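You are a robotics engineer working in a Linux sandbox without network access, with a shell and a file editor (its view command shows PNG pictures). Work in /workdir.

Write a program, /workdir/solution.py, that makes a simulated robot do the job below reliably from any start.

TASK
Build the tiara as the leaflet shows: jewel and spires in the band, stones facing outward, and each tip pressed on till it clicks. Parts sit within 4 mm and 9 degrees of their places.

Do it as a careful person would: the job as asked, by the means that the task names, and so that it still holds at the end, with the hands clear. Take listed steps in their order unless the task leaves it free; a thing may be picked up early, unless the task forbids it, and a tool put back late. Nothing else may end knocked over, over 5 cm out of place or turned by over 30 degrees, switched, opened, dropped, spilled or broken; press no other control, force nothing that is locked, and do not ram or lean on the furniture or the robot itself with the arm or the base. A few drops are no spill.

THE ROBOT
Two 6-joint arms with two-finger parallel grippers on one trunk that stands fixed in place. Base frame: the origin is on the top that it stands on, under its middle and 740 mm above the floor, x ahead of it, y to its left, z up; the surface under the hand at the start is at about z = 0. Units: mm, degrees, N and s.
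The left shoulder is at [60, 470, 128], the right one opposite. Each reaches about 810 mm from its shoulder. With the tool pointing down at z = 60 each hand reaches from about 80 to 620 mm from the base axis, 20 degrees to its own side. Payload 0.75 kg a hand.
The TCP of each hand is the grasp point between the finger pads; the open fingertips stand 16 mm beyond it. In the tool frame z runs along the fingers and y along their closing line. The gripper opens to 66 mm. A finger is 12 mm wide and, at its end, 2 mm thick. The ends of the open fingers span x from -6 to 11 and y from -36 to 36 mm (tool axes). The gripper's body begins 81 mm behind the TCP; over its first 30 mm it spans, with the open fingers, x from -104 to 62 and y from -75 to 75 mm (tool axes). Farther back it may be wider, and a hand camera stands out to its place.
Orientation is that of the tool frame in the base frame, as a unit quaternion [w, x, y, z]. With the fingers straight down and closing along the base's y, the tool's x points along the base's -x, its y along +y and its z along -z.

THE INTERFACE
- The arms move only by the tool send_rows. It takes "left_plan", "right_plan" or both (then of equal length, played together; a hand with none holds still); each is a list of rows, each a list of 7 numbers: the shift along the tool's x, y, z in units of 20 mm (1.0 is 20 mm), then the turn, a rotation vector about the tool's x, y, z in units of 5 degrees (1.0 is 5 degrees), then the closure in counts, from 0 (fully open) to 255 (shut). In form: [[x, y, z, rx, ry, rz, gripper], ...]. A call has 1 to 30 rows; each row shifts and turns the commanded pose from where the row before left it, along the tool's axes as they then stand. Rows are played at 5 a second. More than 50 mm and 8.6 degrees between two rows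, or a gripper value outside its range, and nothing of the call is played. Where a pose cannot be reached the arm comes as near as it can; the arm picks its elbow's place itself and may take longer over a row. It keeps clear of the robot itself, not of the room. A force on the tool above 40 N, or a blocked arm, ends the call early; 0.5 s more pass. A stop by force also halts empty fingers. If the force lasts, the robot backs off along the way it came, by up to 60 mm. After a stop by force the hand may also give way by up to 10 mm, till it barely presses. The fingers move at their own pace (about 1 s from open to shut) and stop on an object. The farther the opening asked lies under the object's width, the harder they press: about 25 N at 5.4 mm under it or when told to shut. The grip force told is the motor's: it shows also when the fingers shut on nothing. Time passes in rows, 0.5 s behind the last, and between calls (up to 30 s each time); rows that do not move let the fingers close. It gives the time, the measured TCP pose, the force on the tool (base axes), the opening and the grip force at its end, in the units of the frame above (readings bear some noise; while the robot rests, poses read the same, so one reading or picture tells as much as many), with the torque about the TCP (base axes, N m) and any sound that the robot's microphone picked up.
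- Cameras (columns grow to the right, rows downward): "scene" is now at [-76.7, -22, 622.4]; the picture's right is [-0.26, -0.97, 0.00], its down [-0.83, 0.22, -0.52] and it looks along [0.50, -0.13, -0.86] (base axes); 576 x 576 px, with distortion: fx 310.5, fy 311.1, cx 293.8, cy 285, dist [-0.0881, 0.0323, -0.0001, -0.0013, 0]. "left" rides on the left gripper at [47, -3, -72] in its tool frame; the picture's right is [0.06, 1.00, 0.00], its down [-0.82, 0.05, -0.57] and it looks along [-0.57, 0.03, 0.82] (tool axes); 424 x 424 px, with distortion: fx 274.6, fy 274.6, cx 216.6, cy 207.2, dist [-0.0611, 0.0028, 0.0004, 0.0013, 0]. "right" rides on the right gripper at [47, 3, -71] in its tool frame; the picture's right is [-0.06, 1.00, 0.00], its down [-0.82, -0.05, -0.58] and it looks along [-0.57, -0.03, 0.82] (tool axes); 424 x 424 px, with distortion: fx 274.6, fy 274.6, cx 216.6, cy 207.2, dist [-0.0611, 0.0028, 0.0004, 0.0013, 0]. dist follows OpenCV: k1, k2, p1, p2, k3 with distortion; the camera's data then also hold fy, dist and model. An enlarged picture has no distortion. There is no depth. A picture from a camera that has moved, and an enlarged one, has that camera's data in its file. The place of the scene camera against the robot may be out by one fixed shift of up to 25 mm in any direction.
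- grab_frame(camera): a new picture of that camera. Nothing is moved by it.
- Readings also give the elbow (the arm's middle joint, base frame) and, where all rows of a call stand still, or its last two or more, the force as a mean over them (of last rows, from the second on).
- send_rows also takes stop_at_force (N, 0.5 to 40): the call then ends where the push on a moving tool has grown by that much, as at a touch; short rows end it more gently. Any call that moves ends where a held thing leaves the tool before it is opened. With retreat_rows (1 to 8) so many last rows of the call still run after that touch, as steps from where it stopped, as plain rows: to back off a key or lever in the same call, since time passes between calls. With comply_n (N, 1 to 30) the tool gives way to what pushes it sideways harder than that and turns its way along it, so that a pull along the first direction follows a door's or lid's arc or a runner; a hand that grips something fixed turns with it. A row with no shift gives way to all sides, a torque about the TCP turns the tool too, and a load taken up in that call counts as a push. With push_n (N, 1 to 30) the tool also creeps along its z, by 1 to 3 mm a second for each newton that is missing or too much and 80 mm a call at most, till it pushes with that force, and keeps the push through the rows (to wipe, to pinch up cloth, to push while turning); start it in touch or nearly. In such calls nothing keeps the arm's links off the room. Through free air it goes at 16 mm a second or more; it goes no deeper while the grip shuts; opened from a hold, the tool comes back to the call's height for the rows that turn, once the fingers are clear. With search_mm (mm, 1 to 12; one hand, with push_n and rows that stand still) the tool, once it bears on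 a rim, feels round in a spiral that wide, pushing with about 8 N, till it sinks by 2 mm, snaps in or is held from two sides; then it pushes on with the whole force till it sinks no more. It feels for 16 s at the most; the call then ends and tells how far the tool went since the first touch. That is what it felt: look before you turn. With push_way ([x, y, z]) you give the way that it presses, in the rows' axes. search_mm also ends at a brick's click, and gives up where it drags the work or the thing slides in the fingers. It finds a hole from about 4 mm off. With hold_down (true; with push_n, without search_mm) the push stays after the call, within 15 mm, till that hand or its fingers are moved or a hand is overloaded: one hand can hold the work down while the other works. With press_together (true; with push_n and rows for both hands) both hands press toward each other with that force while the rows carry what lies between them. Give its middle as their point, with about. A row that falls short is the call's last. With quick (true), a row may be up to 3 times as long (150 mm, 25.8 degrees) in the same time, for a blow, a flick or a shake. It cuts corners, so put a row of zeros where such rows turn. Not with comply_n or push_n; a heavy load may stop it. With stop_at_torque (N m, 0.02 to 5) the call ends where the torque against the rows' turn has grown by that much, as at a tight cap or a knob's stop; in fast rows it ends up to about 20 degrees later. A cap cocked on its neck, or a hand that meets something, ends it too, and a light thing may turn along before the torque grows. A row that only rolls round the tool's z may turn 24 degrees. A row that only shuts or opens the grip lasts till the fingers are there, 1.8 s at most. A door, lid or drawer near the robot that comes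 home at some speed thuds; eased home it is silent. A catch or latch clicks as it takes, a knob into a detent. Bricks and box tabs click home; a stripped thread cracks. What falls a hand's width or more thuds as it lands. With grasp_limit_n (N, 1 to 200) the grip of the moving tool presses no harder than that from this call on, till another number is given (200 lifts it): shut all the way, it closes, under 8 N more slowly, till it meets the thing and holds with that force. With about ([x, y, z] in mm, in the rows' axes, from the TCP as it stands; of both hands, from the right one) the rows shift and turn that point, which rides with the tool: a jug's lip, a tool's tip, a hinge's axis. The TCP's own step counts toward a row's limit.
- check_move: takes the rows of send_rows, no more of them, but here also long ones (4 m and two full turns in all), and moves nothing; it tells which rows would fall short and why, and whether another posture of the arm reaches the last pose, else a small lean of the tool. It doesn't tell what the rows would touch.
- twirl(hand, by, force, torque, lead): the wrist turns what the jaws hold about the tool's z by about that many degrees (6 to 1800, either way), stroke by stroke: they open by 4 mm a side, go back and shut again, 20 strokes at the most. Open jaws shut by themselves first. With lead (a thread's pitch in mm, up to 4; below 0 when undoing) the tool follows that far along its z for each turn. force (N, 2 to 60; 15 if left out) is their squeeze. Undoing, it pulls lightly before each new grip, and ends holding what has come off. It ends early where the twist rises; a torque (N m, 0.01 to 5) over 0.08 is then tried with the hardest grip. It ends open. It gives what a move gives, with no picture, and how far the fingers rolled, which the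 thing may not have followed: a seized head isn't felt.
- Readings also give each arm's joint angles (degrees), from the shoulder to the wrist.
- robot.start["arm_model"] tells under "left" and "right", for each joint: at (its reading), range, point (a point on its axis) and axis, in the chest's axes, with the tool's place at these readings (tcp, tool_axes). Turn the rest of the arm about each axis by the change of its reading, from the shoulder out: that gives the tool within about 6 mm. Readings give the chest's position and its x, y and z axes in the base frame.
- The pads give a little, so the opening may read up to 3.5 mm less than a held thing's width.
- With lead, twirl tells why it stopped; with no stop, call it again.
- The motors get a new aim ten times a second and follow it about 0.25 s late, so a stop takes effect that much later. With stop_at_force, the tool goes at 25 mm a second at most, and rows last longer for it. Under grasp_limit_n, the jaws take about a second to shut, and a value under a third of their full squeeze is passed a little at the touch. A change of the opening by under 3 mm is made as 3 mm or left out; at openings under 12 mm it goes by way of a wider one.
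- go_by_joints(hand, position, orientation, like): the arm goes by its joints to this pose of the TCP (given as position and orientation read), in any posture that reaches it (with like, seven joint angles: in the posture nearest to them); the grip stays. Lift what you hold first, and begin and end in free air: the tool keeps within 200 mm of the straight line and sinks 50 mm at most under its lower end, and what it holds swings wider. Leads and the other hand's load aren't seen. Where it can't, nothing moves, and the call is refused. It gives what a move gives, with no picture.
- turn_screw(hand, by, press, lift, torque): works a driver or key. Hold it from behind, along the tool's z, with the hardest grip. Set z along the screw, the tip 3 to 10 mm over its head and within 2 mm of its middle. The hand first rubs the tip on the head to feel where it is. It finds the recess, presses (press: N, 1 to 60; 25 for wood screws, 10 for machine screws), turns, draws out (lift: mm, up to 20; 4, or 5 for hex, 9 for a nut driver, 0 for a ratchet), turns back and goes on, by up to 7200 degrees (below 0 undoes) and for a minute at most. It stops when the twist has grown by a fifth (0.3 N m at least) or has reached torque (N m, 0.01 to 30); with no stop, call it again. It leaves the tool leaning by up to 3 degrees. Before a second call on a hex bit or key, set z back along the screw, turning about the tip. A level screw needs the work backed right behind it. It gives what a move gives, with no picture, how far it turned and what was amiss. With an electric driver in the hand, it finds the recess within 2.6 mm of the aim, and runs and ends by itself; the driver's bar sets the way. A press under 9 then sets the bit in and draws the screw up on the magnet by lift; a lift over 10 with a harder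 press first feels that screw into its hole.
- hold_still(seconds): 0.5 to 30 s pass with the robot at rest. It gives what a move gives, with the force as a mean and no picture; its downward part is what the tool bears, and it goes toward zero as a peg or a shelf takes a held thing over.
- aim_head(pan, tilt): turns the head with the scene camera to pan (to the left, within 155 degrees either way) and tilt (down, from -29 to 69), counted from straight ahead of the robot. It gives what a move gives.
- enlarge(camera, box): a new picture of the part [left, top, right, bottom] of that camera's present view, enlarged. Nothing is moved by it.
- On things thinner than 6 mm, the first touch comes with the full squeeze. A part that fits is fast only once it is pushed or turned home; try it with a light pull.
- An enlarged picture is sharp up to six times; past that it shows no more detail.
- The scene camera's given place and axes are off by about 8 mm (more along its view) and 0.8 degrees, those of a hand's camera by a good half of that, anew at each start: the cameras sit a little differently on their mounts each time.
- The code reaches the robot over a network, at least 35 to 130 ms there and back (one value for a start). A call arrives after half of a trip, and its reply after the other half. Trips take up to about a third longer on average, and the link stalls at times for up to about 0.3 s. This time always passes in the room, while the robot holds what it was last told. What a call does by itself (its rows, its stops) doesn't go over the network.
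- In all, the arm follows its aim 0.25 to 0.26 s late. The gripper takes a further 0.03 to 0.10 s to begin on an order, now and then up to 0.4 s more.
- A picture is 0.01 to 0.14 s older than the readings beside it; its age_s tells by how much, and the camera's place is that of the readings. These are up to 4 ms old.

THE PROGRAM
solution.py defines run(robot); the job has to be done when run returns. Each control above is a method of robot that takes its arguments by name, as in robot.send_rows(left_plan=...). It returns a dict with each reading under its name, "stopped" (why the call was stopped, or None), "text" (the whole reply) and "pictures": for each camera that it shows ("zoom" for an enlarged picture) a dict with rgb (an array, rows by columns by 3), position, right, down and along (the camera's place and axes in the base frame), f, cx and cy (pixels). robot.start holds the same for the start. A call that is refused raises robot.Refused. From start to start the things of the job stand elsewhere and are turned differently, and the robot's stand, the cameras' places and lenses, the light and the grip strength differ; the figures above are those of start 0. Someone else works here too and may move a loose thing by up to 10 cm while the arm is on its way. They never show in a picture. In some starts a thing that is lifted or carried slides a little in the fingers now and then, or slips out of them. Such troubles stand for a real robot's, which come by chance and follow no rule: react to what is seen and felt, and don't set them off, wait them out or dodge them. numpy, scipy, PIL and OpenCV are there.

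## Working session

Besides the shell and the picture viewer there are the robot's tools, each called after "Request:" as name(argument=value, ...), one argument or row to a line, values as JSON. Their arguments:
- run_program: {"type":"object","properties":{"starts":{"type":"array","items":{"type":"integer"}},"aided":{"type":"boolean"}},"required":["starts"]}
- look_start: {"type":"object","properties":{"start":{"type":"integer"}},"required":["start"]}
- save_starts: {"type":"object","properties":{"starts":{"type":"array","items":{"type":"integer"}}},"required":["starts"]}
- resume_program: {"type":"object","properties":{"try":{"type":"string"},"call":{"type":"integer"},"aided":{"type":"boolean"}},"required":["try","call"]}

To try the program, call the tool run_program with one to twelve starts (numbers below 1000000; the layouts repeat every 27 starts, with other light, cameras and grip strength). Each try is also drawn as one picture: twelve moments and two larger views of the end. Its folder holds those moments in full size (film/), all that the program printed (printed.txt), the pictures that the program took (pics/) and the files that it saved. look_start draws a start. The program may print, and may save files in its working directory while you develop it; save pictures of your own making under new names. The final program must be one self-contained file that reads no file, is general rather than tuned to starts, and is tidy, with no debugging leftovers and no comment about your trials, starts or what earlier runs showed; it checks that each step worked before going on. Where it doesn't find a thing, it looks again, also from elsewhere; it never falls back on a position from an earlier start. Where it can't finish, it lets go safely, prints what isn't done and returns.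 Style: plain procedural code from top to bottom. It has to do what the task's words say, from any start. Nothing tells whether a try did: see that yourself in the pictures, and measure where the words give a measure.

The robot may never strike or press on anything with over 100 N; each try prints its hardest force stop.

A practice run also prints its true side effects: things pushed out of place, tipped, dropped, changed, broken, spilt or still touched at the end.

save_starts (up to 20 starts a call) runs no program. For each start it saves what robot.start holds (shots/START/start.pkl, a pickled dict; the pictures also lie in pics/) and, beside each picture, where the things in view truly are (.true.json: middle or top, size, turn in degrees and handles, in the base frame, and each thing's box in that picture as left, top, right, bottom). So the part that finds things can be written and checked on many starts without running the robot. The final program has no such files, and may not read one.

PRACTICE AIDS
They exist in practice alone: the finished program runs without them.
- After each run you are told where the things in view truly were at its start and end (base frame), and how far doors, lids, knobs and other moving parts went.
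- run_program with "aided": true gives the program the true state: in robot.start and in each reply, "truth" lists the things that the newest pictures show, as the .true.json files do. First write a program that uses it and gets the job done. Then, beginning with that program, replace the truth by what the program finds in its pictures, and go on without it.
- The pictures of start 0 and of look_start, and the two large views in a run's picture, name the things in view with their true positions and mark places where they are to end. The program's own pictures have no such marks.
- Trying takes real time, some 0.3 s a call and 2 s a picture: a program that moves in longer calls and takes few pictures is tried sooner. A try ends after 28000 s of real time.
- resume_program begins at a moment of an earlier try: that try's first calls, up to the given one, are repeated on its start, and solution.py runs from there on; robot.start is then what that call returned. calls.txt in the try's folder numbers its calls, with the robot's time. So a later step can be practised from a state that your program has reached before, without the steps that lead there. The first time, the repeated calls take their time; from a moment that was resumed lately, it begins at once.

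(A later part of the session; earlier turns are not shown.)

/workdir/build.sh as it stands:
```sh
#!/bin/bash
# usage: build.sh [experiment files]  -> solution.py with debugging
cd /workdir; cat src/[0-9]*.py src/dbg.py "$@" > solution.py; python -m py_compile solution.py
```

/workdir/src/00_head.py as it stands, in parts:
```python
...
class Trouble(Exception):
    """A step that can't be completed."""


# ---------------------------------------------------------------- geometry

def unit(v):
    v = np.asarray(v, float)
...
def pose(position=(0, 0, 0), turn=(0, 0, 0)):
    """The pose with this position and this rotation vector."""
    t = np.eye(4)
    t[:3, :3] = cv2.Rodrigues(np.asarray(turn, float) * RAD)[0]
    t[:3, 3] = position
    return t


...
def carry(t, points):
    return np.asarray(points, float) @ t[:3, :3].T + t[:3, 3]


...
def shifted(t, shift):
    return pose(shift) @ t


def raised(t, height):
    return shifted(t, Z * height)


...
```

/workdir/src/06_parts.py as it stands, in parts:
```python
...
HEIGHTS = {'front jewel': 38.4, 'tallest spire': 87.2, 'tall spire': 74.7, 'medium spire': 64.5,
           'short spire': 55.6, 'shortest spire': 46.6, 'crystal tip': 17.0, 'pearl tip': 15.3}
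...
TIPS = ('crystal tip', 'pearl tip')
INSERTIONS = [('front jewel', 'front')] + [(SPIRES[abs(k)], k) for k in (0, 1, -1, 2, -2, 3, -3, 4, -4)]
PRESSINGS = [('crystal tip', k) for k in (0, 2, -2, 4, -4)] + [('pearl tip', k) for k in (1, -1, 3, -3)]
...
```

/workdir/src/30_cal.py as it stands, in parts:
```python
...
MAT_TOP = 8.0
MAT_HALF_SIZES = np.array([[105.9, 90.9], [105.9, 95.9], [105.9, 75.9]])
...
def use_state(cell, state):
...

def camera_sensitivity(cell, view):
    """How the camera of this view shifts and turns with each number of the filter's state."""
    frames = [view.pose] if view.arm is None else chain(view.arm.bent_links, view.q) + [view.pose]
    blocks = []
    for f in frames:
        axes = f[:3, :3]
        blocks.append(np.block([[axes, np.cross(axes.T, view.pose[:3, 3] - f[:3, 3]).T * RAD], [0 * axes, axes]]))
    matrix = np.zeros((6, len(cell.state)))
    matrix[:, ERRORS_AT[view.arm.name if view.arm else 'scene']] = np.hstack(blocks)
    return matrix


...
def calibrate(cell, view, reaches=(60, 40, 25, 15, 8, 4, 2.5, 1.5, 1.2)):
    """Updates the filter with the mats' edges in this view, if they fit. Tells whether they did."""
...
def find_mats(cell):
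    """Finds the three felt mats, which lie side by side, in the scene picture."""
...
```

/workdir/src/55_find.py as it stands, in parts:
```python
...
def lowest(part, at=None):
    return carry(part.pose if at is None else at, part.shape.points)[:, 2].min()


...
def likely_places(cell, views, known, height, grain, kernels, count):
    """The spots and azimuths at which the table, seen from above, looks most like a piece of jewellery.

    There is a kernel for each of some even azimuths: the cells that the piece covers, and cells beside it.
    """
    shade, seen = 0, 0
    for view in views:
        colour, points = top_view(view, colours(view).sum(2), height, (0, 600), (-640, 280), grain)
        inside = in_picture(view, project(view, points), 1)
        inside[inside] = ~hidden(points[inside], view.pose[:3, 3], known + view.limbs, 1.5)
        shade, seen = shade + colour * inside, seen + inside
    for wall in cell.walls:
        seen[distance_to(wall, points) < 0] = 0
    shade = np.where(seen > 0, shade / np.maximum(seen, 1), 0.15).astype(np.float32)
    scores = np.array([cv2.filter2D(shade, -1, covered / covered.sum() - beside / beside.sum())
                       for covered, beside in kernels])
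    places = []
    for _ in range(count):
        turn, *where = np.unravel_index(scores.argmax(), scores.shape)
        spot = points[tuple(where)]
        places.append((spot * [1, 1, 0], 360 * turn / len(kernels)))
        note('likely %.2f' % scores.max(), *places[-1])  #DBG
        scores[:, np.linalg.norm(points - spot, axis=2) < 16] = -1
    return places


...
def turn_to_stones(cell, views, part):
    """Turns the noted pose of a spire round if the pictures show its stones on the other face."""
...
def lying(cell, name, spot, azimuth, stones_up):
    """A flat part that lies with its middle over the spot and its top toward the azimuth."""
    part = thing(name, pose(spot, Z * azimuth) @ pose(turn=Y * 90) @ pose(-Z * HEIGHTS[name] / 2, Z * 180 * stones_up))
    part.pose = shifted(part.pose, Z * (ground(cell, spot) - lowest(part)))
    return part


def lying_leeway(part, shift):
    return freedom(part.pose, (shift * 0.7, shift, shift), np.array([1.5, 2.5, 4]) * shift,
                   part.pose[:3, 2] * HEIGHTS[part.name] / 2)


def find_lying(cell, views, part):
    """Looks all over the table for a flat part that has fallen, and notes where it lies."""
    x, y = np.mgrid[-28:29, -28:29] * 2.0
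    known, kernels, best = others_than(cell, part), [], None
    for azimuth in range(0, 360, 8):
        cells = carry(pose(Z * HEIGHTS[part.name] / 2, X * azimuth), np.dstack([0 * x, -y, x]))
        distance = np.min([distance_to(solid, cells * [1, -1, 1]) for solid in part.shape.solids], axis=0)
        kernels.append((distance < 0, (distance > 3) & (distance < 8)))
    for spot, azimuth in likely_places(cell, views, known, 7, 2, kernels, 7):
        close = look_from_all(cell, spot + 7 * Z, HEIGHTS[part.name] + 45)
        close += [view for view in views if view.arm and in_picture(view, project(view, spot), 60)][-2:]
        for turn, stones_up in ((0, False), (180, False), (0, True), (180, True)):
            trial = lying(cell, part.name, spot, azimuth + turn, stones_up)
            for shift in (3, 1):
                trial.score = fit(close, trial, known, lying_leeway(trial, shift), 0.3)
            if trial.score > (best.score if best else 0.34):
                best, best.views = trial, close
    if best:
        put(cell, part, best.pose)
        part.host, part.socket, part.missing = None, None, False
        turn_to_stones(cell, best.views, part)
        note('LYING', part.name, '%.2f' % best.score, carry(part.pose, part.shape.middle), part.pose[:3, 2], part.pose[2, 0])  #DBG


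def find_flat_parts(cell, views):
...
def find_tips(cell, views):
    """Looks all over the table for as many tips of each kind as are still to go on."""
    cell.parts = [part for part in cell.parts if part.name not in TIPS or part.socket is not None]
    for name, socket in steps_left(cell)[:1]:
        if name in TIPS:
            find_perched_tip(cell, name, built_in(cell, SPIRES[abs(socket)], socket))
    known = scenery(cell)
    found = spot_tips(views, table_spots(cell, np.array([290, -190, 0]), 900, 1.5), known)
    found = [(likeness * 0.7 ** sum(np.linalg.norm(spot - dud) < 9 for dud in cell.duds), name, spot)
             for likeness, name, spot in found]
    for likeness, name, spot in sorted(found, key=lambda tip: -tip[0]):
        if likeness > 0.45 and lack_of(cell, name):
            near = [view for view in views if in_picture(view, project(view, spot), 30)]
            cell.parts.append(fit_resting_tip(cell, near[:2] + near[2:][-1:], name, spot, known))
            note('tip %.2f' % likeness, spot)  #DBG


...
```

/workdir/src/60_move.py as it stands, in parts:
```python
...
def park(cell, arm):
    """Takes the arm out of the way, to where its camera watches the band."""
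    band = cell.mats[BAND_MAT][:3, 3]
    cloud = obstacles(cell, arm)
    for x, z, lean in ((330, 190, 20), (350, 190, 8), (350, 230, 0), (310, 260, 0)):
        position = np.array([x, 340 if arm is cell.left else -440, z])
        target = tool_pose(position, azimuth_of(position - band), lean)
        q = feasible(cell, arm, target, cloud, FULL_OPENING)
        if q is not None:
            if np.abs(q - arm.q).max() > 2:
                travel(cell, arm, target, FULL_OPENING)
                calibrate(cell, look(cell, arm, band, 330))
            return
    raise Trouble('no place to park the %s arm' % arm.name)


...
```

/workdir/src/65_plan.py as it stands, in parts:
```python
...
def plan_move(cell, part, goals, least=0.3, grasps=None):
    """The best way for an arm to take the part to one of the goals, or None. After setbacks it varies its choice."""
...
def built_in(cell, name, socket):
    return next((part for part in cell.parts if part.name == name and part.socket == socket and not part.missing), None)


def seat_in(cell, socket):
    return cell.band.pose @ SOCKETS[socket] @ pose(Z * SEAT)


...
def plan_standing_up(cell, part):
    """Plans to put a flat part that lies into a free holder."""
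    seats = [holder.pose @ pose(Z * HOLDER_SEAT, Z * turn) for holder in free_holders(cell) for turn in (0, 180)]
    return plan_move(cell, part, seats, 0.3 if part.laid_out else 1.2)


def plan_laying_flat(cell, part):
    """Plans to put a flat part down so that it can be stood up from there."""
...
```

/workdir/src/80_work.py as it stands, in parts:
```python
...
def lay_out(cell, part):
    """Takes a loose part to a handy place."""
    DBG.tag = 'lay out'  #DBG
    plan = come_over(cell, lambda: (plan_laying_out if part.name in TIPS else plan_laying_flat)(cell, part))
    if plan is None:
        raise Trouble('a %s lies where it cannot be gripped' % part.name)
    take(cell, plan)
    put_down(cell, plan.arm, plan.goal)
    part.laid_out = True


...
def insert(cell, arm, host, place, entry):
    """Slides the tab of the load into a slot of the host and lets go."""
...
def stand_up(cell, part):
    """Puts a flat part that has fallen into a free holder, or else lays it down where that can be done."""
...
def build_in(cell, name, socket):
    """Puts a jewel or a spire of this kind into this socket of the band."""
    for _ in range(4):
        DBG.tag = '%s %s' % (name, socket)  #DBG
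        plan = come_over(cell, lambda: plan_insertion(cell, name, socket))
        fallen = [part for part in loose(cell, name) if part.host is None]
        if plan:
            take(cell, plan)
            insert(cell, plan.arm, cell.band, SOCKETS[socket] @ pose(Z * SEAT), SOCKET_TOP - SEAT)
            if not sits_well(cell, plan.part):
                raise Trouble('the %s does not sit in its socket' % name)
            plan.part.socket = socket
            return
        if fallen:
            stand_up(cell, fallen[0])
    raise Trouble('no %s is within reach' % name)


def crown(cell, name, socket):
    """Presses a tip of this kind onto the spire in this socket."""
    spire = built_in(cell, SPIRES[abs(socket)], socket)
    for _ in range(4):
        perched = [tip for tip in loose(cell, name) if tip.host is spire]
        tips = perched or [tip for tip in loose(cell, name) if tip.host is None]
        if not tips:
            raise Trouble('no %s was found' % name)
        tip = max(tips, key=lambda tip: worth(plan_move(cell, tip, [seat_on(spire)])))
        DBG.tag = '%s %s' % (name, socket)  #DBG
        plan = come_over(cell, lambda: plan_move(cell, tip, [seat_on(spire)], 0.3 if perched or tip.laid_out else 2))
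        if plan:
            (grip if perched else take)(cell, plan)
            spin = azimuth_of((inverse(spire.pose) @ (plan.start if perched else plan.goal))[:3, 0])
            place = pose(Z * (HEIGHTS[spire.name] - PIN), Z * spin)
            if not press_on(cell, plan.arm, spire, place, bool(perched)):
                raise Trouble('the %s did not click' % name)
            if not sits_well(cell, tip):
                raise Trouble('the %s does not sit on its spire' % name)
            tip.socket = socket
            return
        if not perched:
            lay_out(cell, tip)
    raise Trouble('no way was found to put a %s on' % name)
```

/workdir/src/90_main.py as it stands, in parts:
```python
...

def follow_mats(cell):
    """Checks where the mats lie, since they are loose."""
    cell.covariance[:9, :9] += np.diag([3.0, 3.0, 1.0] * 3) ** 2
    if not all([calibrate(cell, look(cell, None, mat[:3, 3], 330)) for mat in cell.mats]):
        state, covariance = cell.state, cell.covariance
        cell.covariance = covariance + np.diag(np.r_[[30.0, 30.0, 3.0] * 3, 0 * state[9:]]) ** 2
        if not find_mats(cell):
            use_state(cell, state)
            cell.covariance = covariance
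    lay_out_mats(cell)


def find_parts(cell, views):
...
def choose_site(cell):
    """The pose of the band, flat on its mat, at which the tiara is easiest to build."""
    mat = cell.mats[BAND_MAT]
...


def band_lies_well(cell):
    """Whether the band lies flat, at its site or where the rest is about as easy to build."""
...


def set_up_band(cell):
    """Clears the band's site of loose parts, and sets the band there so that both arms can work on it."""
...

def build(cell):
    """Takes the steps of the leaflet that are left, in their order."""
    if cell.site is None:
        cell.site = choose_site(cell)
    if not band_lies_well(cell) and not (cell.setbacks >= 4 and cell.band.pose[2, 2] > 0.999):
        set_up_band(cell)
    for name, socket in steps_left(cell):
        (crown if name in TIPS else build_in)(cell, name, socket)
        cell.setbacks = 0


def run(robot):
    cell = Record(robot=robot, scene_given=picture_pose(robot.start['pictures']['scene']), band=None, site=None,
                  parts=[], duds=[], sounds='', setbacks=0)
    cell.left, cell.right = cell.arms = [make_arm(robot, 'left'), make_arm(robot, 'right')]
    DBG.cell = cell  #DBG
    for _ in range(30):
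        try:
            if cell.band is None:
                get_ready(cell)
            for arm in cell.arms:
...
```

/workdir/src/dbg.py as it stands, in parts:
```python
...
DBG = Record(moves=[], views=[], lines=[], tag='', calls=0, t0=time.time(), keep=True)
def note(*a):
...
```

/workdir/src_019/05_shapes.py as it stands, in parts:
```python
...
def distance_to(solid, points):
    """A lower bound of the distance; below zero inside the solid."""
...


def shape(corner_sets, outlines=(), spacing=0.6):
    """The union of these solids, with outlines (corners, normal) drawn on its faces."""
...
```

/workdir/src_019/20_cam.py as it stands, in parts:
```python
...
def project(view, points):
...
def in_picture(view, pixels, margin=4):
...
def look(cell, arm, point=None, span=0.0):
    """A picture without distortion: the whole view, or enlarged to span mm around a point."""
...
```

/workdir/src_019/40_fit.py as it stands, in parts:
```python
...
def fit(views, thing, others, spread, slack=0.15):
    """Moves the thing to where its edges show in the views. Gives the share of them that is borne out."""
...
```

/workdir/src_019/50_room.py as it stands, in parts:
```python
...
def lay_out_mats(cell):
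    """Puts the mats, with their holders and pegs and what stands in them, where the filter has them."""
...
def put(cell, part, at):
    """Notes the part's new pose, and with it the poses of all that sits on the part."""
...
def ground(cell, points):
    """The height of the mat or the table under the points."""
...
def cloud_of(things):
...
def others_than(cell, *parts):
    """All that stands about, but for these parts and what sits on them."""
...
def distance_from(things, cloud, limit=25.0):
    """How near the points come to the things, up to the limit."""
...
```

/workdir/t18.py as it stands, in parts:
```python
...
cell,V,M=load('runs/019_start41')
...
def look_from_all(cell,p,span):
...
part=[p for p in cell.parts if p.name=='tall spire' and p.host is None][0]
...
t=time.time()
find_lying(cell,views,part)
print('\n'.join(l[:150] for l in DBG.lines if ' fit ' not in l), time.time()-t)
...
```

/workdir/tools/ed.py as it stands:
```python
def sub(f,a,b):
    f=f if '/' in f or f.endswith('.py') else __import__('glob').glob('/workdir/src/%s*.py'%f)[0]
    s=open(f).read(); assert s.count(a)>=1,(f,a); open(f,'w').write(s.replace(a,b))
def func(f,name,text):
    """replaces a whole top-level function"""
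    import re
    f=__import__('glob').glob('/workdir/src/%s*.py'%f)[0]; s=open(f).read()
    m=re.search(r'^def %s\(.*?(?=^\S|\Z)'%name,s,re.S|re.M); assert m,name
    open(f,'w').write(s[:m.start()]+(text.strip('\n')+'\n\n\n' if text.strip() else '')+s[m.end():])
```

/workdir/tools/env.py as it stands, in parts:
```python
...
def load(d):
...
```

```bash
cd /workdir && export OMP_NUM_THREADS=1; python - <<'E'
import sys; sys.path.insert(0,'tools')
from ed import *
func('55','find_lying','''
def find_lying(cell, views, part):
    """Looks all over the table for a flat part that has fallen, and notes where it lies."""
    x, y = np.mgrid[-28:29, -28:29] * 2.0
    known, kernels, best = others_than(cell, part), [], None
    for azimuth in range(0, 360, 8):
        cells = carry(pose(Z * HEIGHTS[part.name] / 2, X * azimuth), np.dstack([0 * x, y, x]))
        distance = np.min([distance_to(solid, cells) for solid in part.shape.solids], axis=0)
        kernels.append((distance < 0, (distance > 3) & (distance < 8)))
    for spot, azimuth in likely_places(cell, views, known, 7, 2, kernels, 4):
        close = look_from_all(cell, spot + 7 * Z, HEIGHTS[part.name] + 45)
        close += [view for view in views if view.arm and in_picture(view, project(view, spot), 60)][-2:]
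        for turn, stones_up in ((0, False), (180, False), (0, True), (180, True)):
            trial = lying(cell, part.name, spot, azimuth + turn, stones_up)
            for shift in (3, 1):
                trial.score = fit(close, trial, known, lying_leeway(trial, shift), 0.3)
            if trial.score > (best.score if best else 0.34):
                best, best.views = trial, close
    if best:
        put(cell, part, best.pose)
        part.host, part.socket, part.missing = None, None, False
        turn_to_stones(cell, best.views, part)
        note('LYING', part.name, '%.2f' % best.score, carry(part.pose, part.shape.middle), part.pose[:3, 2], part.pose[2, 0])  #DBG
''')
sub('55',"""    for wall in cell.walls:
        seen[distance_to(wall, points) < 0] = 0
""","""    for wall in cell.walls:
        seen[distance_to(wall, points) < 0] = 0
    for mat, half in zip(cell.mats, MAT_HALF_SIZES):
        label = carry(mat, (-96.5, half[1] - 51.5, 0))
        seen[(np.abs((points - label) @ mat[:3, :2]) < (10 + abs(height - MAT_TOP) / 2, 50)).all(2)] = 0
""")
sub('30','''def camera_sensitivity(''','''def loosen_mats(cell, shifts):
    """Tells the filter that the mats, which are loose, may have slid by about so much each."""
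    cell.covariance = cell.covariance + np.diag(np.r_[np.outer(shifts, (1, 1, 0.3)).ravel(), 0 * cell.state[9:]]) ** 2


def camera_sensitivity(''')
sub('60',"""                calibrate(cell, look(cell, arm, band, 330))
""","""                loosen_mats(cell, (2, 0.2, 0.2))
                calibrate(cell, look(cell, arm, band, 330))
""")
func('90','follow_mats','''
def follow_mats(cell):
    """Checks where the mats lie."""
    loosen_mats(cell, (3, 3, 3))
    if not all([calibrate(cell, look(cell, None, mat[:3, 3], 330)) for mat in cell.mats]):
        state, covariance = cell.state, cell.covariance
        loosen_mats(cell, (20, 20, 20))
        if not find_mats(cell):
            use_state(cell, state)
            cell.covariance = covariance
    lay_out_mats(cell)
''')
E
python t18.py; grep -h "\] cal" runs/019_start36/notes.txt | tail -12
```

```text
[(108, None, 'tall spire 1'), (109, 'left', 'tall spire 1'), (110, 'right', 'tall spire 1'), (111, None, 'tall spire 1'), (112, 'right', 'stock'), (113, None, 'stock'), (114, None, 'stock'), (115, None, 'stock'), (116, None, 'stock'), (117, None, 'stock'), (118, None, 'stock'), (119, None, 'stock'), (120, None, 'stock'), (121, None, 'stock'), (122, None, 'stock'), (123, None, 'stock'), (124, None, 'stock'), (125, None, 'stock'), (126, None, 'stock'), (127, None, 'stock'), (128, None, 'stock'), (129, None, 'stock'), (130, None, 'stock'), (131, 'left', 'stock'), (132, 'right', 'stock'), (133, None, 'stock'), (134, 'left', 'tall spire 1'), (135, 'right', 'tall spire 1'), (136, None, 'tall spire 1')]
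tallest spire 0 band [ 258.14 -205.72   12.3 ]
front jewel front band [ 248.4  -208.26   12.49]
short spire None holder [268.52  23.59  10.2 ]
shortest spire None holder [268.06 -23.41  10.2 ]
shortest spire None holder [337.42 116.93  10.2 ]
medium spire None holder [336.97  69.93  10.2 ]
medium spire None holder [336.51  22.93  10.2 ]
short spire None holder [336.06 -24.07  10.2 ]
tall spire None holder [405.42 116.27  10.2 ]
tall spire None None [403.02  69.39  31.56]
band None None [ 327.06 -185.88    8.59]
crystal tip None None [ 214.07 -467.97    6.91]
crystal tip None None [ 486.32 -323.61    7.16]
crystal tip None None [ 445.88 -320.71    6.89]
crystal tip None None [ 145.44 -108.75    6.86]
crystal tip None None [ 286.36 -391.66    8.18]
pearl tip None None [ 272.08 -322.02    7.9 ]
pearl tip None None [ 417.07 -388.5    15.07]
pearl tip None None [ 459.92 -377.43   -0.64]
pearl tip None None [ 247.63 -519.97   -0.38]
[0 v0] likely 0.90 [368 -46   0] 40.0
[0 v0] likely 0.73 [ 530 -306    0] 272.0
[0 v0] likely 0.70 [524  44   0] 88.0
[0 v0] likely 0.68 [ 530 -248    0] 272.0
[0 v0] stones -2.8
[0 v0] LYING tall spire 0.65 [363.31 -47.54   7.92] [-0.78 -0.63  0.02] -0.9996979456771864 2.2733447551727295
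[0.65, 0.65, 0.49, 0.48, 0.47, 0.47, 0.46, 0.46, 0.46, 0.46, 0.45, 0.45, 0.45, 0.45, 0.43, 0.43]
[248 v117] cal left 524 584 rms 0.36 surprise 6.1 True
[283 v130] cal right 657 683 rms 0.27 surprise 1.3 True
[318 v143] cal left 486 579 rms 0.37 surprise 5.4 True
[618 v246] cal right 597 668 rms 0.26 surprise 2.2 True
[619 v247] cal None 801 851 rms 0.06 surprise 4.6 True
[620 v248] cal None 984 1195 rms 0.06 surprise 0.5 True
[621 v249] cal None 665 772 rms 0.10 surprise 5.0 True
[993 v388] cal right 637 672 rms 0.18 surprise 4.6 True
[994 v389] cal None 787 852 rms 0.06 surprise 0.0 True
[995 v390] cal None 981 1233 rms 0.06 surprise 0.7 True
[996 v391] cal None 653 785 rms 0.09 surprise 4.1 True
[1059 v422] cal right 627 651 rms 0.19 surprise 1.7 True
```

View /workdir/v/s.png

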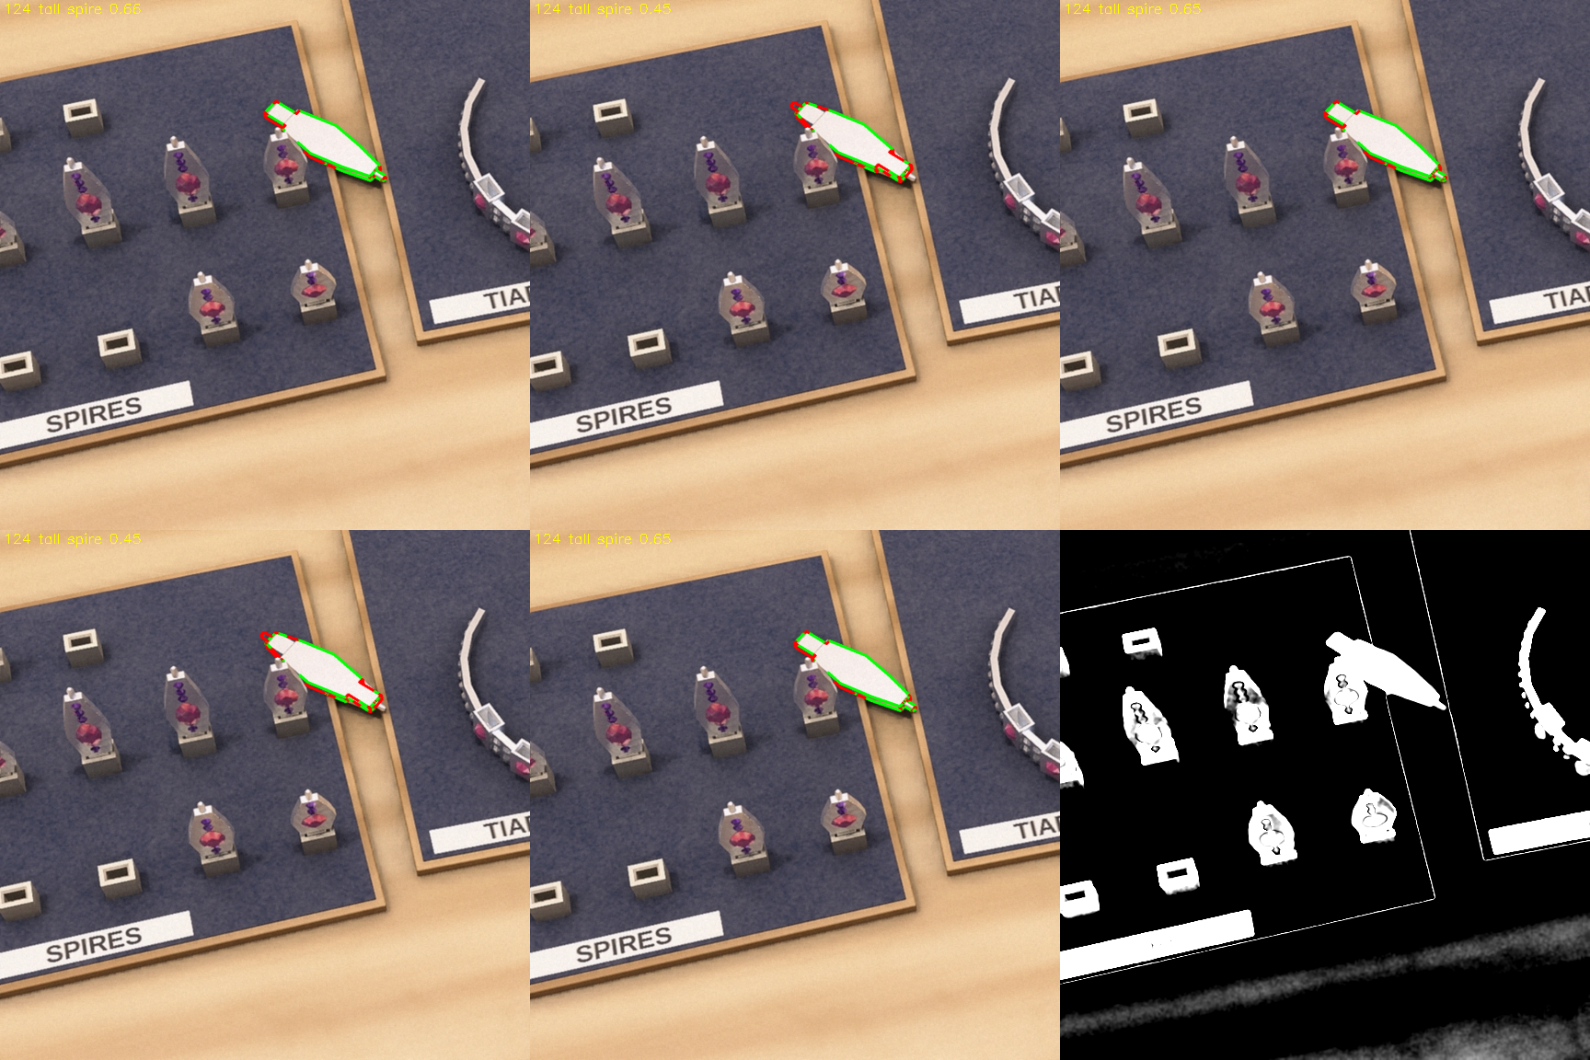

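```bash
cd /workdir && export OMP_NUM_THREADS=1; python - <<'E'
import sys; sys.path.insert(0,'tools')
from ed import *
sub('55',"seen[distance_to(wall, points) < 0] = 0","seen[distance_to(wall, points) < 10] = 0")
sub('55',"(best.score if best else 0.34)","(best.score if best else 0.38)")
E
cat > t20.py <<'E'
exec(open('/workdir/tools/env.py').read())
cell,V,M=load('runs/019_start41')
for a in cell.arms: a.load=None
band=[p for p in cell.parts if p.name=='band'][0]; cell.band=band
hold=[f for f in cell.fixtures if f.name=='holder']
for p in cell.parts:
    if p.host is not None: p.host = band if p.host.name=='band' else min(hold,key=lambda h:np.linalg.norm(h.pose[:3,3]-p.pose[:3,3]))
part=[p for p in cell.parts if p.name=='tall spire' and p.host is None][0]
rng=np.random.default_rng(int(sys.argv[1]))
def show(p): return '%s %.1f'%(p.arm.name[0],p.ease) if p else '  -  '
for k in range(14):
    while True:
        spot=np.array([363,-47.5,0]) if k==0 else np.array([rng.uniform(200,420),rng.uniform(-260,120),0]); az=219 if k==0 else rng.uniform(0,360); up=bool(k and rng.integers(2))
        part.pose=lying(cell,part.name,spot,az,up).pose
        if k==0 or distance_from([part],cloud_of(others_than(cell,part)))>1: break
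    t=time.time(); a=plan_move(cell,part,[seat_in(cell,1)]); t1=time.time(); b=plan_standing_up(cell,part); t2=time.time()
    c=None if b else plan_laying_flat(cell,part)
    print(spot[:2].round(),int(az),up,'direct',show(a),'holder',show(b),'flat',show(c),'%.1f %.1f %.1f'%(t1-t,t2-t1,time.time()-t2),flush=True)
E
(python t20.py 1 > o1.txt &  python t20.py 2 > o2.txt; wait); cat o1.txt o2.txt
```

```text
[363. -48.] 219 False direct   -   holder   -   flat r 3.0 0.2 0.1 8.7
[290. -51.] 9 True direct   -   holder   -   flat   -   0.2 0.1 8.9
[267. -88.] 48 False direct   -   holder   -   flat r 3.4 0.3 0.3 9.0
[262. -76.] 353 True direct r 1.2 holder r 2.7 flat   -   0.4 0.5 0.0
[359. -54.] 99 True direct   -   holder   -   flat r 0.9 0.1 0.1 8.7
[214. -16.] 306 False direct   -   holder   -   flat r 3.4 0.2 0.3 8.6
[ 330. -161.] 302 True direct r 1.5 holder r 3.1 flat   -   0.3 0.2 0.0
[312.  26.] 53 True direct   -   holder   -   flat   -   0.2 0.2 8.9
[380.  -0.] 283 True direct r 1.5 holder r 3.6 flat   -   0.3 0.2 0.0
[ 377. -187.] 29 False direct   -   holder   -   flat r 3.4 0.1 0.2 8.8
[358.  58.] 101 False direct   -   holder   -   flat   -   0.2 0.2 8.9
[341.  46.] 346 False direct   -   holder   -   flat   -   0.2 0.2 8.8
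[233. -77.] 322 True direct   -   holder   -   flat r 3.4 0.2 0.3 8.2
[ 239. -109.] 2 True direct   -   holder   -   flat r 3.4 0.2 0.2 8.2
[363. -48.] 219 False direct   -   holder   -   flat r 3.0 0.2 0.1 8.7
[ 212. -156.] 236 False direct   -   holder   -   flat r 1.6 0.1 0.1 8.7
[233. -96.] 240 True direct   -   holder   -   flat r 0.5 0.1 0.1 8.9
[312.  79.] 279 True direct   -   holder   -   flat l 0.8 0.3 0.2 8.9
[403. -81.] 249 False direct r 1.0 holder   -   flat r 3.4 0.2 0.3 8.4
[ 224. -220.] 72 False direct   -   holder   -   flat r 3.4 0.1 0.1 8.6
[289. -64.] 213 False direct   -   holder   -   flat   -   0.1 0.1 9.2
[382. -71.] 249 True direct   -   holder   -   flat   -   0.1 0.1 8.9
[ 315. -178.] 36 False direct   -   holder r 1.6 flat   -   0.2 0.2 0.0
[208.   7.] 164 False direct   -   holder l 2.8 flat   -   0.4 0.4 0.0
[ 225. -252.] 299 False direct   -   holder   -   flat r 2.3 0.2 0.2 8.8
[299. -74.] 223 False direct   -   holder   -   flat r 3.4 0.2 0.3 8.3
[311.  96.] 270 False direct   -   holder   -   flat l 0.3 0.3 0.2 8.7
[336. -68.] 347 True direct   -   holder   -   flat   -   0.1 0.1 8.5
```

```bash
cd /workdir && export OMP_NUM_THREADS=1; python - <<'E'
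import sys; sys.path.insert(0,'tools')
from ed import *
sub('00','''    """A step that can't be completed."""
''','''    """A step that can't be completed."""


class OutOfReach(Trouble):
    """A step that can't be begun as things lie."""
''')
sub('55',"""    part.pose = shifted(part.pose, Z * (ground(cell, spot) - lowest(part)))
    return part
""","""    support = min(2.5 * ground(cell, cloud_of([part])).mean(), MAT_TOP)
    part.pose = raised(part.pose, support - lowest(part))
    return part
""")
sub('80',"raise Trouble('a %s lies where it cannot be gripped'","raise OutOfReach('a %s lies where it cannot be gripped'")
sub('80',"raise Trouble('no %s is within reach' % name)","raise OutOfReach('no %s is within reach' % name)")
sub('80',"raise Trouble('no %s was found' % name)","raise OutOfReach('no %s was found' % name)")
sub('80',"raise Trouble('no way was found to put a %s on' % name)","raise OutOfReach('no way was found to put a %s on' % name)")
sub('80',"""        if fallen:
            stand_up(cell, fallen[0])
""","""        if not fallen:
            break
        stand_up(cell, fallen[0])
""")
func('90','steps_left','''
def steps_left(cell, steps=INSERTIONS + PRESSINGS):
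    return [step for step in steps if not built_in(cell, *step)]
''')
func('90','build','''
def build(cell):
    """Puts in the jewel and the spires, or once they are in, presses the tips on, in the leaflet's order.

    Only after several setbacks is a part that can't be got at put off till its neighbours are out of the way.
    """
    if cell.site is None:
        cell.site = choose_site(cell)
    if not band_lies_well(cell) and not (cell.setbacks >= 4 and cell.band.pose[2, 2] > 0.999):
        set_up_band(cell)
    in_order = cell.setbacks < 3
    for name, socket in steps_left(cell, INSERTIONS) or steps_left(cell):
        try:
            (crown if name in TIPS else build_in)(cell, name, socket)
            cell.setbacks = 0
        except OutOfReach:
            if in_order:
                raise
            cell.setbacks += 1
''')
E
./build.sh
```

```text
(no output)
```

Request:
run_program(
  starts=[41,33,34,39,42,43],
)

```text
start 41: the program ran to its end; ended at 1397 s after 1661 calls; force stops 0; side effects: none; picture: runs/020_start41/film.png
truly, at the start (base frame, mm): tiara band middle [325.0, -156.0, 17.0], turned -12.0 degrees; front jewel middle [262.0, 74.0, 29.0], turned -91.0 degrees; shortest spire middle [264.0, -20.0, 33.0], turned -91.0 degrees; short spire middle [332.0, -20.0, 38.0], turned -91.0 degrees; medium spire middle [333.0, 74.0, 42.0], turned -91.0 degrees; tall spire middle [401.0, 73.0, 47.0], turned -91.0 degrees; tallest spire middle [267.0, 121.0, 53.0], turned -91.0 degrees; tall spire middle [402.0, 120.0, 47.0], turned -91.0 degrees; medium spire middle [333.0, 27.0, 42.0], turned -91.0 degrees; short spire middle [265.0, 27.0, 38.0], turned -91.0 degrees; shortest spire middle [334.0, 121.0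, 33.0], turned -91.0 degrees; crystal tip middle [146.0, -114.0, 7.0], turned -52.0 degrees; pearl tip middle [268.0, -321.0, 16.0], turned -41.0 degrees; crystal tip middle [438.0, -312.0, 7.0], turned 31.0 degrees; pearl tip middle [408.0, -393.0, 15.0], turned -52.0 degrees; crystal tip middle [480.0, -330.0, 7.0], turned -112.0 degrees
truly, at the end (base frame, mm): tiara band middle [312.0, -184.0, 17.0], turned -75.0 degrees; front jewel middle [242.0, -203.0, 32.0], turned -75.0 degrees; shortest spire middle [301.0, -112.0, 36.0], turned -163.0 degrees; short spire middle [277.0, -126.0, 40.0], turned -140.0 degrees; medium spire middle [259.0, -147.0, 45.0], turned -122.0 degrees; tall spire middle [265.0, -225.0, 50.0], turned -52.0 degrees; tallest spire middle [253.0, -200.0, 56.0], turned -75.0 degrees; tall spire middle [251.0, -173.0, 50.0], turned -98.0 degrees; medium spire middle [285.0, -243.0, 45.0], turned -31.0 degrees; short spire middle [312.0, -252.0, 40.0], turned -9.0 degrees; shortest spire middle [339.0, -251.0, 36.0], turned 13.0 degrees; crystal tip middle [146.0, -114.0, 7.0], turned -52.0 degrees; pearl tip middle [268.0, -321.0, 16.0], turned -41.0 degrees; crystal tip middle [438.0, -312.0, 7.0], turned 31.0 degrees; pearl tip middle [408.0, -393.0, 15.0], turned -52.0 degrees; crystal tip middle [253.0, -200.0, 102.0], turned -34.0 degrees
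Setback: the crystal tip is not where it was.
Setback: the crystal tip is not where it was.
Setback: the crystal tip does not go onto its pin.
Setback: the crystal tip is not held as it was.
Setback: the crystal tip is not held as it was.
Setback: the crystal tip is not held as it was.
Setback: the crystal tip is not held as it was.
Setback: the crystal tip is not where it was.
Not done: crystal tip at socket 2, crystal tip at socket -2, crystal tip at socket 4, crystal tip at socket -4, pearl tip at socket 1, pearl tip at socket -1, pearl tip at socket 3, pearl tip at socket -3.

start 33: the program ran to its end; ended at 1386 s after 1183 calls; force stops 0; side effects: none; picture: runs/020_start33/film.png
truly, at the start (base frame, mm): tiara band middle [315.0, -145.0, 17.0], turned -2.0 degrees; front jewel middle [222.0, 73.0, 29.0], turned -87.0 degrees; shortest spire middle [231.0, -20.0, 33.0], turned -87.0 degrees; short spire middle [299.0, -16.0, 38.0], turned -87.0 degrees; medium spire middle [293.0, 77.0, 42.0], turned -87.0 degrees; tall spire middle [361.0, 82.0, 47.0], turned -87.0 degrees; tallest spire middle [224.0, 120.0, 53.0], turned -87.0 degrees; tall spire middle [358.0, 128.0, 47.0], turned -87.0 degrees; medium spire middle [296.0, 31.0, 42.0], turned -87.0 degrees; short spire middle [228.0, 27.0, 38.0], turned -87.0 degrees; shortest spire middle [290.0, 124.0, 33.0], turned -87.0 degrees; crystal tip middle [282.0, -483.0, 7.0], turned 164.0 degrees; pearl tip middle [145.0, -360.0, 8.0], turned -85.0 degrees; crystal tip middle [182.0, -197.0, 7.0], turned -20.0 degrees; pearl tip middle [179.0, -168.0, 8.0], turned 10.0 degrees; crystal tip middle [300.0, -280.0, 9.0], turned -100.0 degrees
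truly, at the end (base frame, mm): tiara band middle [288.0, -159.0, 17.0], turned -60.0 degrees; front jewel middle [225.0, -195.0, 32.0], turned -60.0 degrees; shortest spire middle [259.0, -92.0, 36.0], turned -148.0 degrees; short spire middle [239.0, -112.0, 40.0], turned -126.0 degrees; medium spire middle [277.0, -222.0, 45.0], turned -15.0 degrees; tall spire middle [253.0, -210.0, 50.0], turned -39.0 degrees; tallest spire middle [235.0, -189.0, 56.0], turned -60.0 degrees; tall spire middle [226.0, -163.0, 50.0], turned -82.0 degrees; medium spire middle [227.0, -136.0, 45.0], turned -104.0 degrees; short spire middle [305.0, -225.0, 40.0], turned 6.0 degrees; shortest spire middle [331.0, -216.0, 36.0], turned 28.0 degrees; crystal tip middle [259.0, -92.0, 62.0], turned -3.0 degrees; pearl tip middle [305.0, -225.0, 70.0], turned -177.0 degrees; crystal tip middle [227.0, -136.0, 80.0], turned -141.0 degrees; pearl tip middle [253.0, -210.0, 89.0], turned -172.0 degrees; crystal tip middle [235.0, -189.0, 102.0], turned -71.0 degrees
The tiara is built.

start 34: the program ran to its end; ended at 1402 s after 1200 calls; force stops 0; side effects: none; picture: runs/020_start34/film.png
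truly, at the start (base frame, mm): tiara band middle [307.0, -164.0, 17.0], turned -90.0 degrees; front jewel middle [314.0, 92.0, 29.0], turned -94.0 degrees; shortest spire middle [311.0, -2.0, 33.0], turned -94.0 degrees; short spire middle [379.0, -7.0, 38.0], turned -94.0 degrees; medium spire middle [385.0, 87.0, 42.0], turned -94.0 degrees; tall spire middle [453.0, 83.0, 47.0], turned -94.0 degrees; tallest spire middle [322.0, 139.0, 53.0], turned -94.0 degrees; tall spire middle [456.0, 130.0, 47.0], turned -94.0 degrees; medium spire middle [382.0, 40.0, 42.0], turned -94.0 degrees; short spire middle [314.0, 45.0, 38.0], turned -94.0 degrees; shortest spire middle [388.0, 134.0, 33.0], turned -94.0 degrees; crystal tip middle [232.0, -364.0, 15.0], turned -121.0 degrees; pearl tip middle [163.0, -148.0, 8.0], turned 129.0 degrees; crystal tip middle [472.0, -372.0, 7.0], turned 179.0 degrees; pearl tip middle [399.0, -445.0, 16.0], turned -111.0 degrees; crystal tip middle [204.0, -122.0, 15.0], turned 140.0 degrees
truly, at the end (base frame, mm): tiara band middle [279.0, -159.0, 17.0], turned -30.0 degrees; front jewel middle [243.0, -223.0, 32.0], turned -30.0 degrees; shortest spire middle [345.0, -188.0, 36.0], turned 57.0 degrees; short spire middle [213.0, -143.0, 40.0], turned -94.0 degrees; medium spire middle [215.0, -170.0, 45.0], turned -74.0 degrees; tall spire middle [274.0, -221.0, 50.0], turned -7.0 degrees; tallest spire middle [248.0, -213.0, 56.0], turned -30.0 degrees; tall spire middle [227.0, -195.0, 50.0], turned -52.0 degrees; medium spire middle [301.0, -220.0, 45.0], turned 14.0 degrees; short spire middle [326.0, -208.0, 40.0], turned 36.0 degrees; shortest spire middle [221.0, -117.0, 36.0], turned -118.0 degrees; crystal tip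 middle [248.0, -213.0, 102.0], turned -74.0 degrees; pearl tip middle [274.0, -222.0, 89.0], turned -65.0 degrees; crystal tip middle [345.0, -188.0, 62.0], turned -61.0 degrees; pearl tip middle [227.0, -195.0, 89.0], turned 115.0 degrees; crystal tip middle [301.0, -220.0, 80.0], turned -56.0 degrees
The tiara is built.

start 39: the program ran to its end; ended at 1435 s after 1200 calls; force stops 0; side effects: none; picture: runs/020_start39/film.png
truly, at the start (base frame, mm): tiara band middle [319.0, -115.0, 17.0], turned -90.0 degrees; front jewel middle [197.0, 141.0, 29.0], turned -96.0 degrees; shortest spire middle [190.0, 47.0, 33.0], turned -96.0 degrees; short spire middle [258.0, 40.0, 38.0], turned -96.0 degrees; medium spire middle [268.0, 133.0, 42.0], turned -96.0 degrees; tall spire middle [336.0, 126.0, 47.0], turned -96.0 degrees; tallest spire middle [207.0, 187.0, 53.0], turned -96.0 degrees; tall spire middle [341.0, 173.0, 47.0], turned -96.0 degrees; medium spire middle [263.0, 86.0, 42.0], turned -96.0 degrees; short spire middle [195.0, 94.0, 38.0], turned -96.0 degrees; shortest spire middle [273.0, 180.0, 33.0], turned -96.0 degrees; crystal tip middle [241.0, -412.0, 15.0], turned 1.0 degrees; pearl tip middle [488.0, -390.0, 8.0], turned -88.0 degrees; crystal tip middle [159.0, -347.0, 7.0], turned -102.0 degrees; pearl tip middle [186.0, -228.0, 8.0], turned 106.0 degrees; crystal tip middle [170.0, -94.0, 7.0], turned 109.0 degrees
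truly, at the end (base frame, mm): tiara band middle [287.0, -108.0, 17.0], turned -60.0 degrees; front jewel middle [224.0, -145.0, 32.0], turned -60.0 degrees; shortest spire middle [330.0, -166.0, 36.0], turned 28.0 degrees; short spire middle [238.0, -61.0, 40.0], turned -125.0 degrees; medium spire middle [226.0, -86.0, 45.0], turned -104.0 degrees; tall spire middle [253.0, -160.0, 50.0], turned -38.0 degrees; tallest spire middle [234.0, -139.0, 56.0], turned -61.0 degrees; tall spire middle [225.0, -113.0, 50.0], turned -82.0 degrees; medium spire middle [277.0, -172.0, 45.0], turned -16.0 degrees; short spire middle [305.0, -174.0, 40.0], turned 6.0 degrees; shortest spire middle [258.0, -42.0, 36.0], turned -148.0 degrees; crystal tip middle [277.0, -172.0, 80.0], turned -77.0 degrees; pearl tip middle [305.0, -174.0, 70.0], turned -29.0 degrees; crystal tip middle [330.0, -166.0, 62.0], turned -73.0 degrees; pearl tip middle [253.0, -160.0, 89.0], turned 136.0 degrees; crystal tip middle [234.0, -139.0, 102.0], turned -78.0 degrees
The tiara is built.

start 42: the program ran to its end; ended at 2352 s after 2308 calls; force stops 0; side effects: none; picture: runs/020_start42/film.png
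truly, at the start (base frame, mm): tiara band middle [236.0, -120.0, 17.0], turned -174.0 degrees; front jewel middle [267.0, 128.0, 29.0], turned -91.0 degrees; shortest spire middle [269.0, 34.0, 33.0], turned -91.0 degrees; short spire middle [337.0, 33.0, 38.0], turned -91.0 degrees; medium spire middle [338.0, 127.0, 42.0], turned -91.0 degrees; tall spire middle [406.0, 126.0, 47.0], turned -91.0 degrees; tallest spire middle [273.0, 175.0, 53.0], turned -91.0 degrees; tall spire middle [407.0, 173.0, 47.0], turned -91.0 degrees; medium spire middle [337.0, 80.0, 42.0], turned -91.0 degrees; short spire middle [269.0, 81.0, 38.0], turned -91.0 degrees; shortest spire middle [339.0, 174.0, 33.0], turned -91.0 degrees; crystal tip middle [161.0, -330.0, 15.0], turned -52.0 degrees; pearl tip middle [250.0, -427.0, 8.0], turned 118.0 degrees; crystal tip middle [219.0, -243.0, 15.0], turned -80.0 degrees; pearl tip middle [210.0, -425.0, 8.0], turned -111.0 degrees; crystal tip middle [100.0, -125.0, 7.0], turned 2.0 degrees
truly, at the end (base frame, mm): tiara band middle [263.0, -104.0, 17.0], turned -62.0 degrees; front jewel middle [199.0, -139.0, 32.0], turned -62.0 degrees; shortest spire middle [305.0, -164.0, 36.0], turned 26.0 degrees; short spire middle [216.0, -55.0, 40.0], turned -127.0 degrees; medium spire middle [204.0, -79.0, 45.0], turned -106.0 degrees; tall spire middle [227.0, -155.0, 50.0], turned -39.0 degrees; tallest spire middle [210.0, -133.0, 56.0], turned -62.0 degrees; tall spire middle [201.0, -107.0, 50.0], turned -84.0 degrees; medium spire middle [251.0, -168.0, 45.0], turned -18.0 degrees; short spire middle [278.0, -171.0, 40.0], turned 4.0 degrees; shortest spire middle [236.0, -38.0, 36.0], turned -150.0 degrees; crystal tip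 middle [305.0, -164.0, 62.0], turned 88.0 degrees; pearl tip middle [201.0, -107.0, 89.0], turned -57.0 degrees; crystal tip middle [251.0, -168.0, 80.0], turned -78.0 degrees; pearl tip middle [210.0, -425.0, 8.0], turned -111.0 degrees; crystal tip middle [236.0, -38.0, 62.0], turned -65.0 degrees
Setback: the pearl tip has slid too far in the fingers.
Setback: no pearl tip was found.
Setback: no pearl tip was found.
Setback: no pearl tip was found.
Not done: pearl tip at socket 3, pearl tip at socket -3.

start 43: the program ran to its end; ended at 1300 s after 1118 calls; force stops 0; side effects: none; picture: runs/020_start43/film.png
truly, at the start (base frame, mm): tiara band middle [377.0, -125.0, 17.0], turned -98.0 degrees; front jewel middle [232.0, 136.0, 29.0], turned -93.0 degrees; shortest spire middle [230.0, 42.0, 33.0], turned -93.0 degrees; short spire middle [298.0, 38.0, 38.0], turned -93.0 degrees; medium spire middle [303.0, 132.0, 42.0], turned -93.0 degrees; tall spire middle [371.0, 128.0, 47.0], turned -93.0 degrees; tallest spire middle [239.0, 182.0, 53.0], turned -93.0 degrees; tall spire middle [373.0, 175.0, 47.0], turned -93.0 degrees; medium spire middle [300.0, 85.0, 42.0], turned -93.0 degrees; short spire middle [233.0, 89.0, 38.0], turned -93.0 degrees; shortest spire middle [305.0, 179.0, 33.0], turned -93.0 degrees; crystal tip middle [388.0, -459.0, 7.0], turned 3.0 degrees; pearl tip middle [205.0, -425.0, 8.0], turned -33.0 degrees; crystal tip middle [449.0, -250.0, 7.0], turned -80.0 degrees; pearl tip middle [265.0, -315.0, 16.0], turned -53.0 degrees; crystal tip middle [202.0, -231.0, 7.0], turned 110.0 degrees
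truly, at the end (base frame, mm): tiara band middle [289.0, -111.0, 17.0], turned -45.0 degrees; front jewel middle [238.0, -162.0, 32.0], turned -45.0 degrees; shortest spire middle [346.0, -155.0, 36.0], turned 43.0 degrees; short spire middle [229.0, -78.0, 40.0], turned -110.0 degrees; medium spire middle [225.0, -104.0, 45.0], turned -89.0 degrees; tall spire middle [269.0, -169.0, 50.0], turned -23.0 degrees; tallest spire middle [246.0, -154.0, 56.0], turned -45.0 degrees; tall spire middle [231.0, -132.0, 50.0], turned -66.0 degrees; medium spire middle [296.0, -175.0, 45.0], turned -1.0 degrees; short spire middle [323.0, -170.0, 40.0], turned 21.0 degrees; shortest spire middle [244.0, -54.0, 36.0], turned -133.0 degrees; crystal tip middle [246.0, -154.0, 102.0], turned 133.0 degrees; pearl tip middle [229.0, -78.0, 70.0], turned 135.0 degrees; crystal tip middle [346.0, -155.0, 62.0], turned -107.0 degrees; pearl tip middle [269.0, -169.0, 89.0], turned -50.0 degrees; crystal tip middle [244.0, -54.0, 62.0], turned 119.0 degrees
The tiara is built.
```

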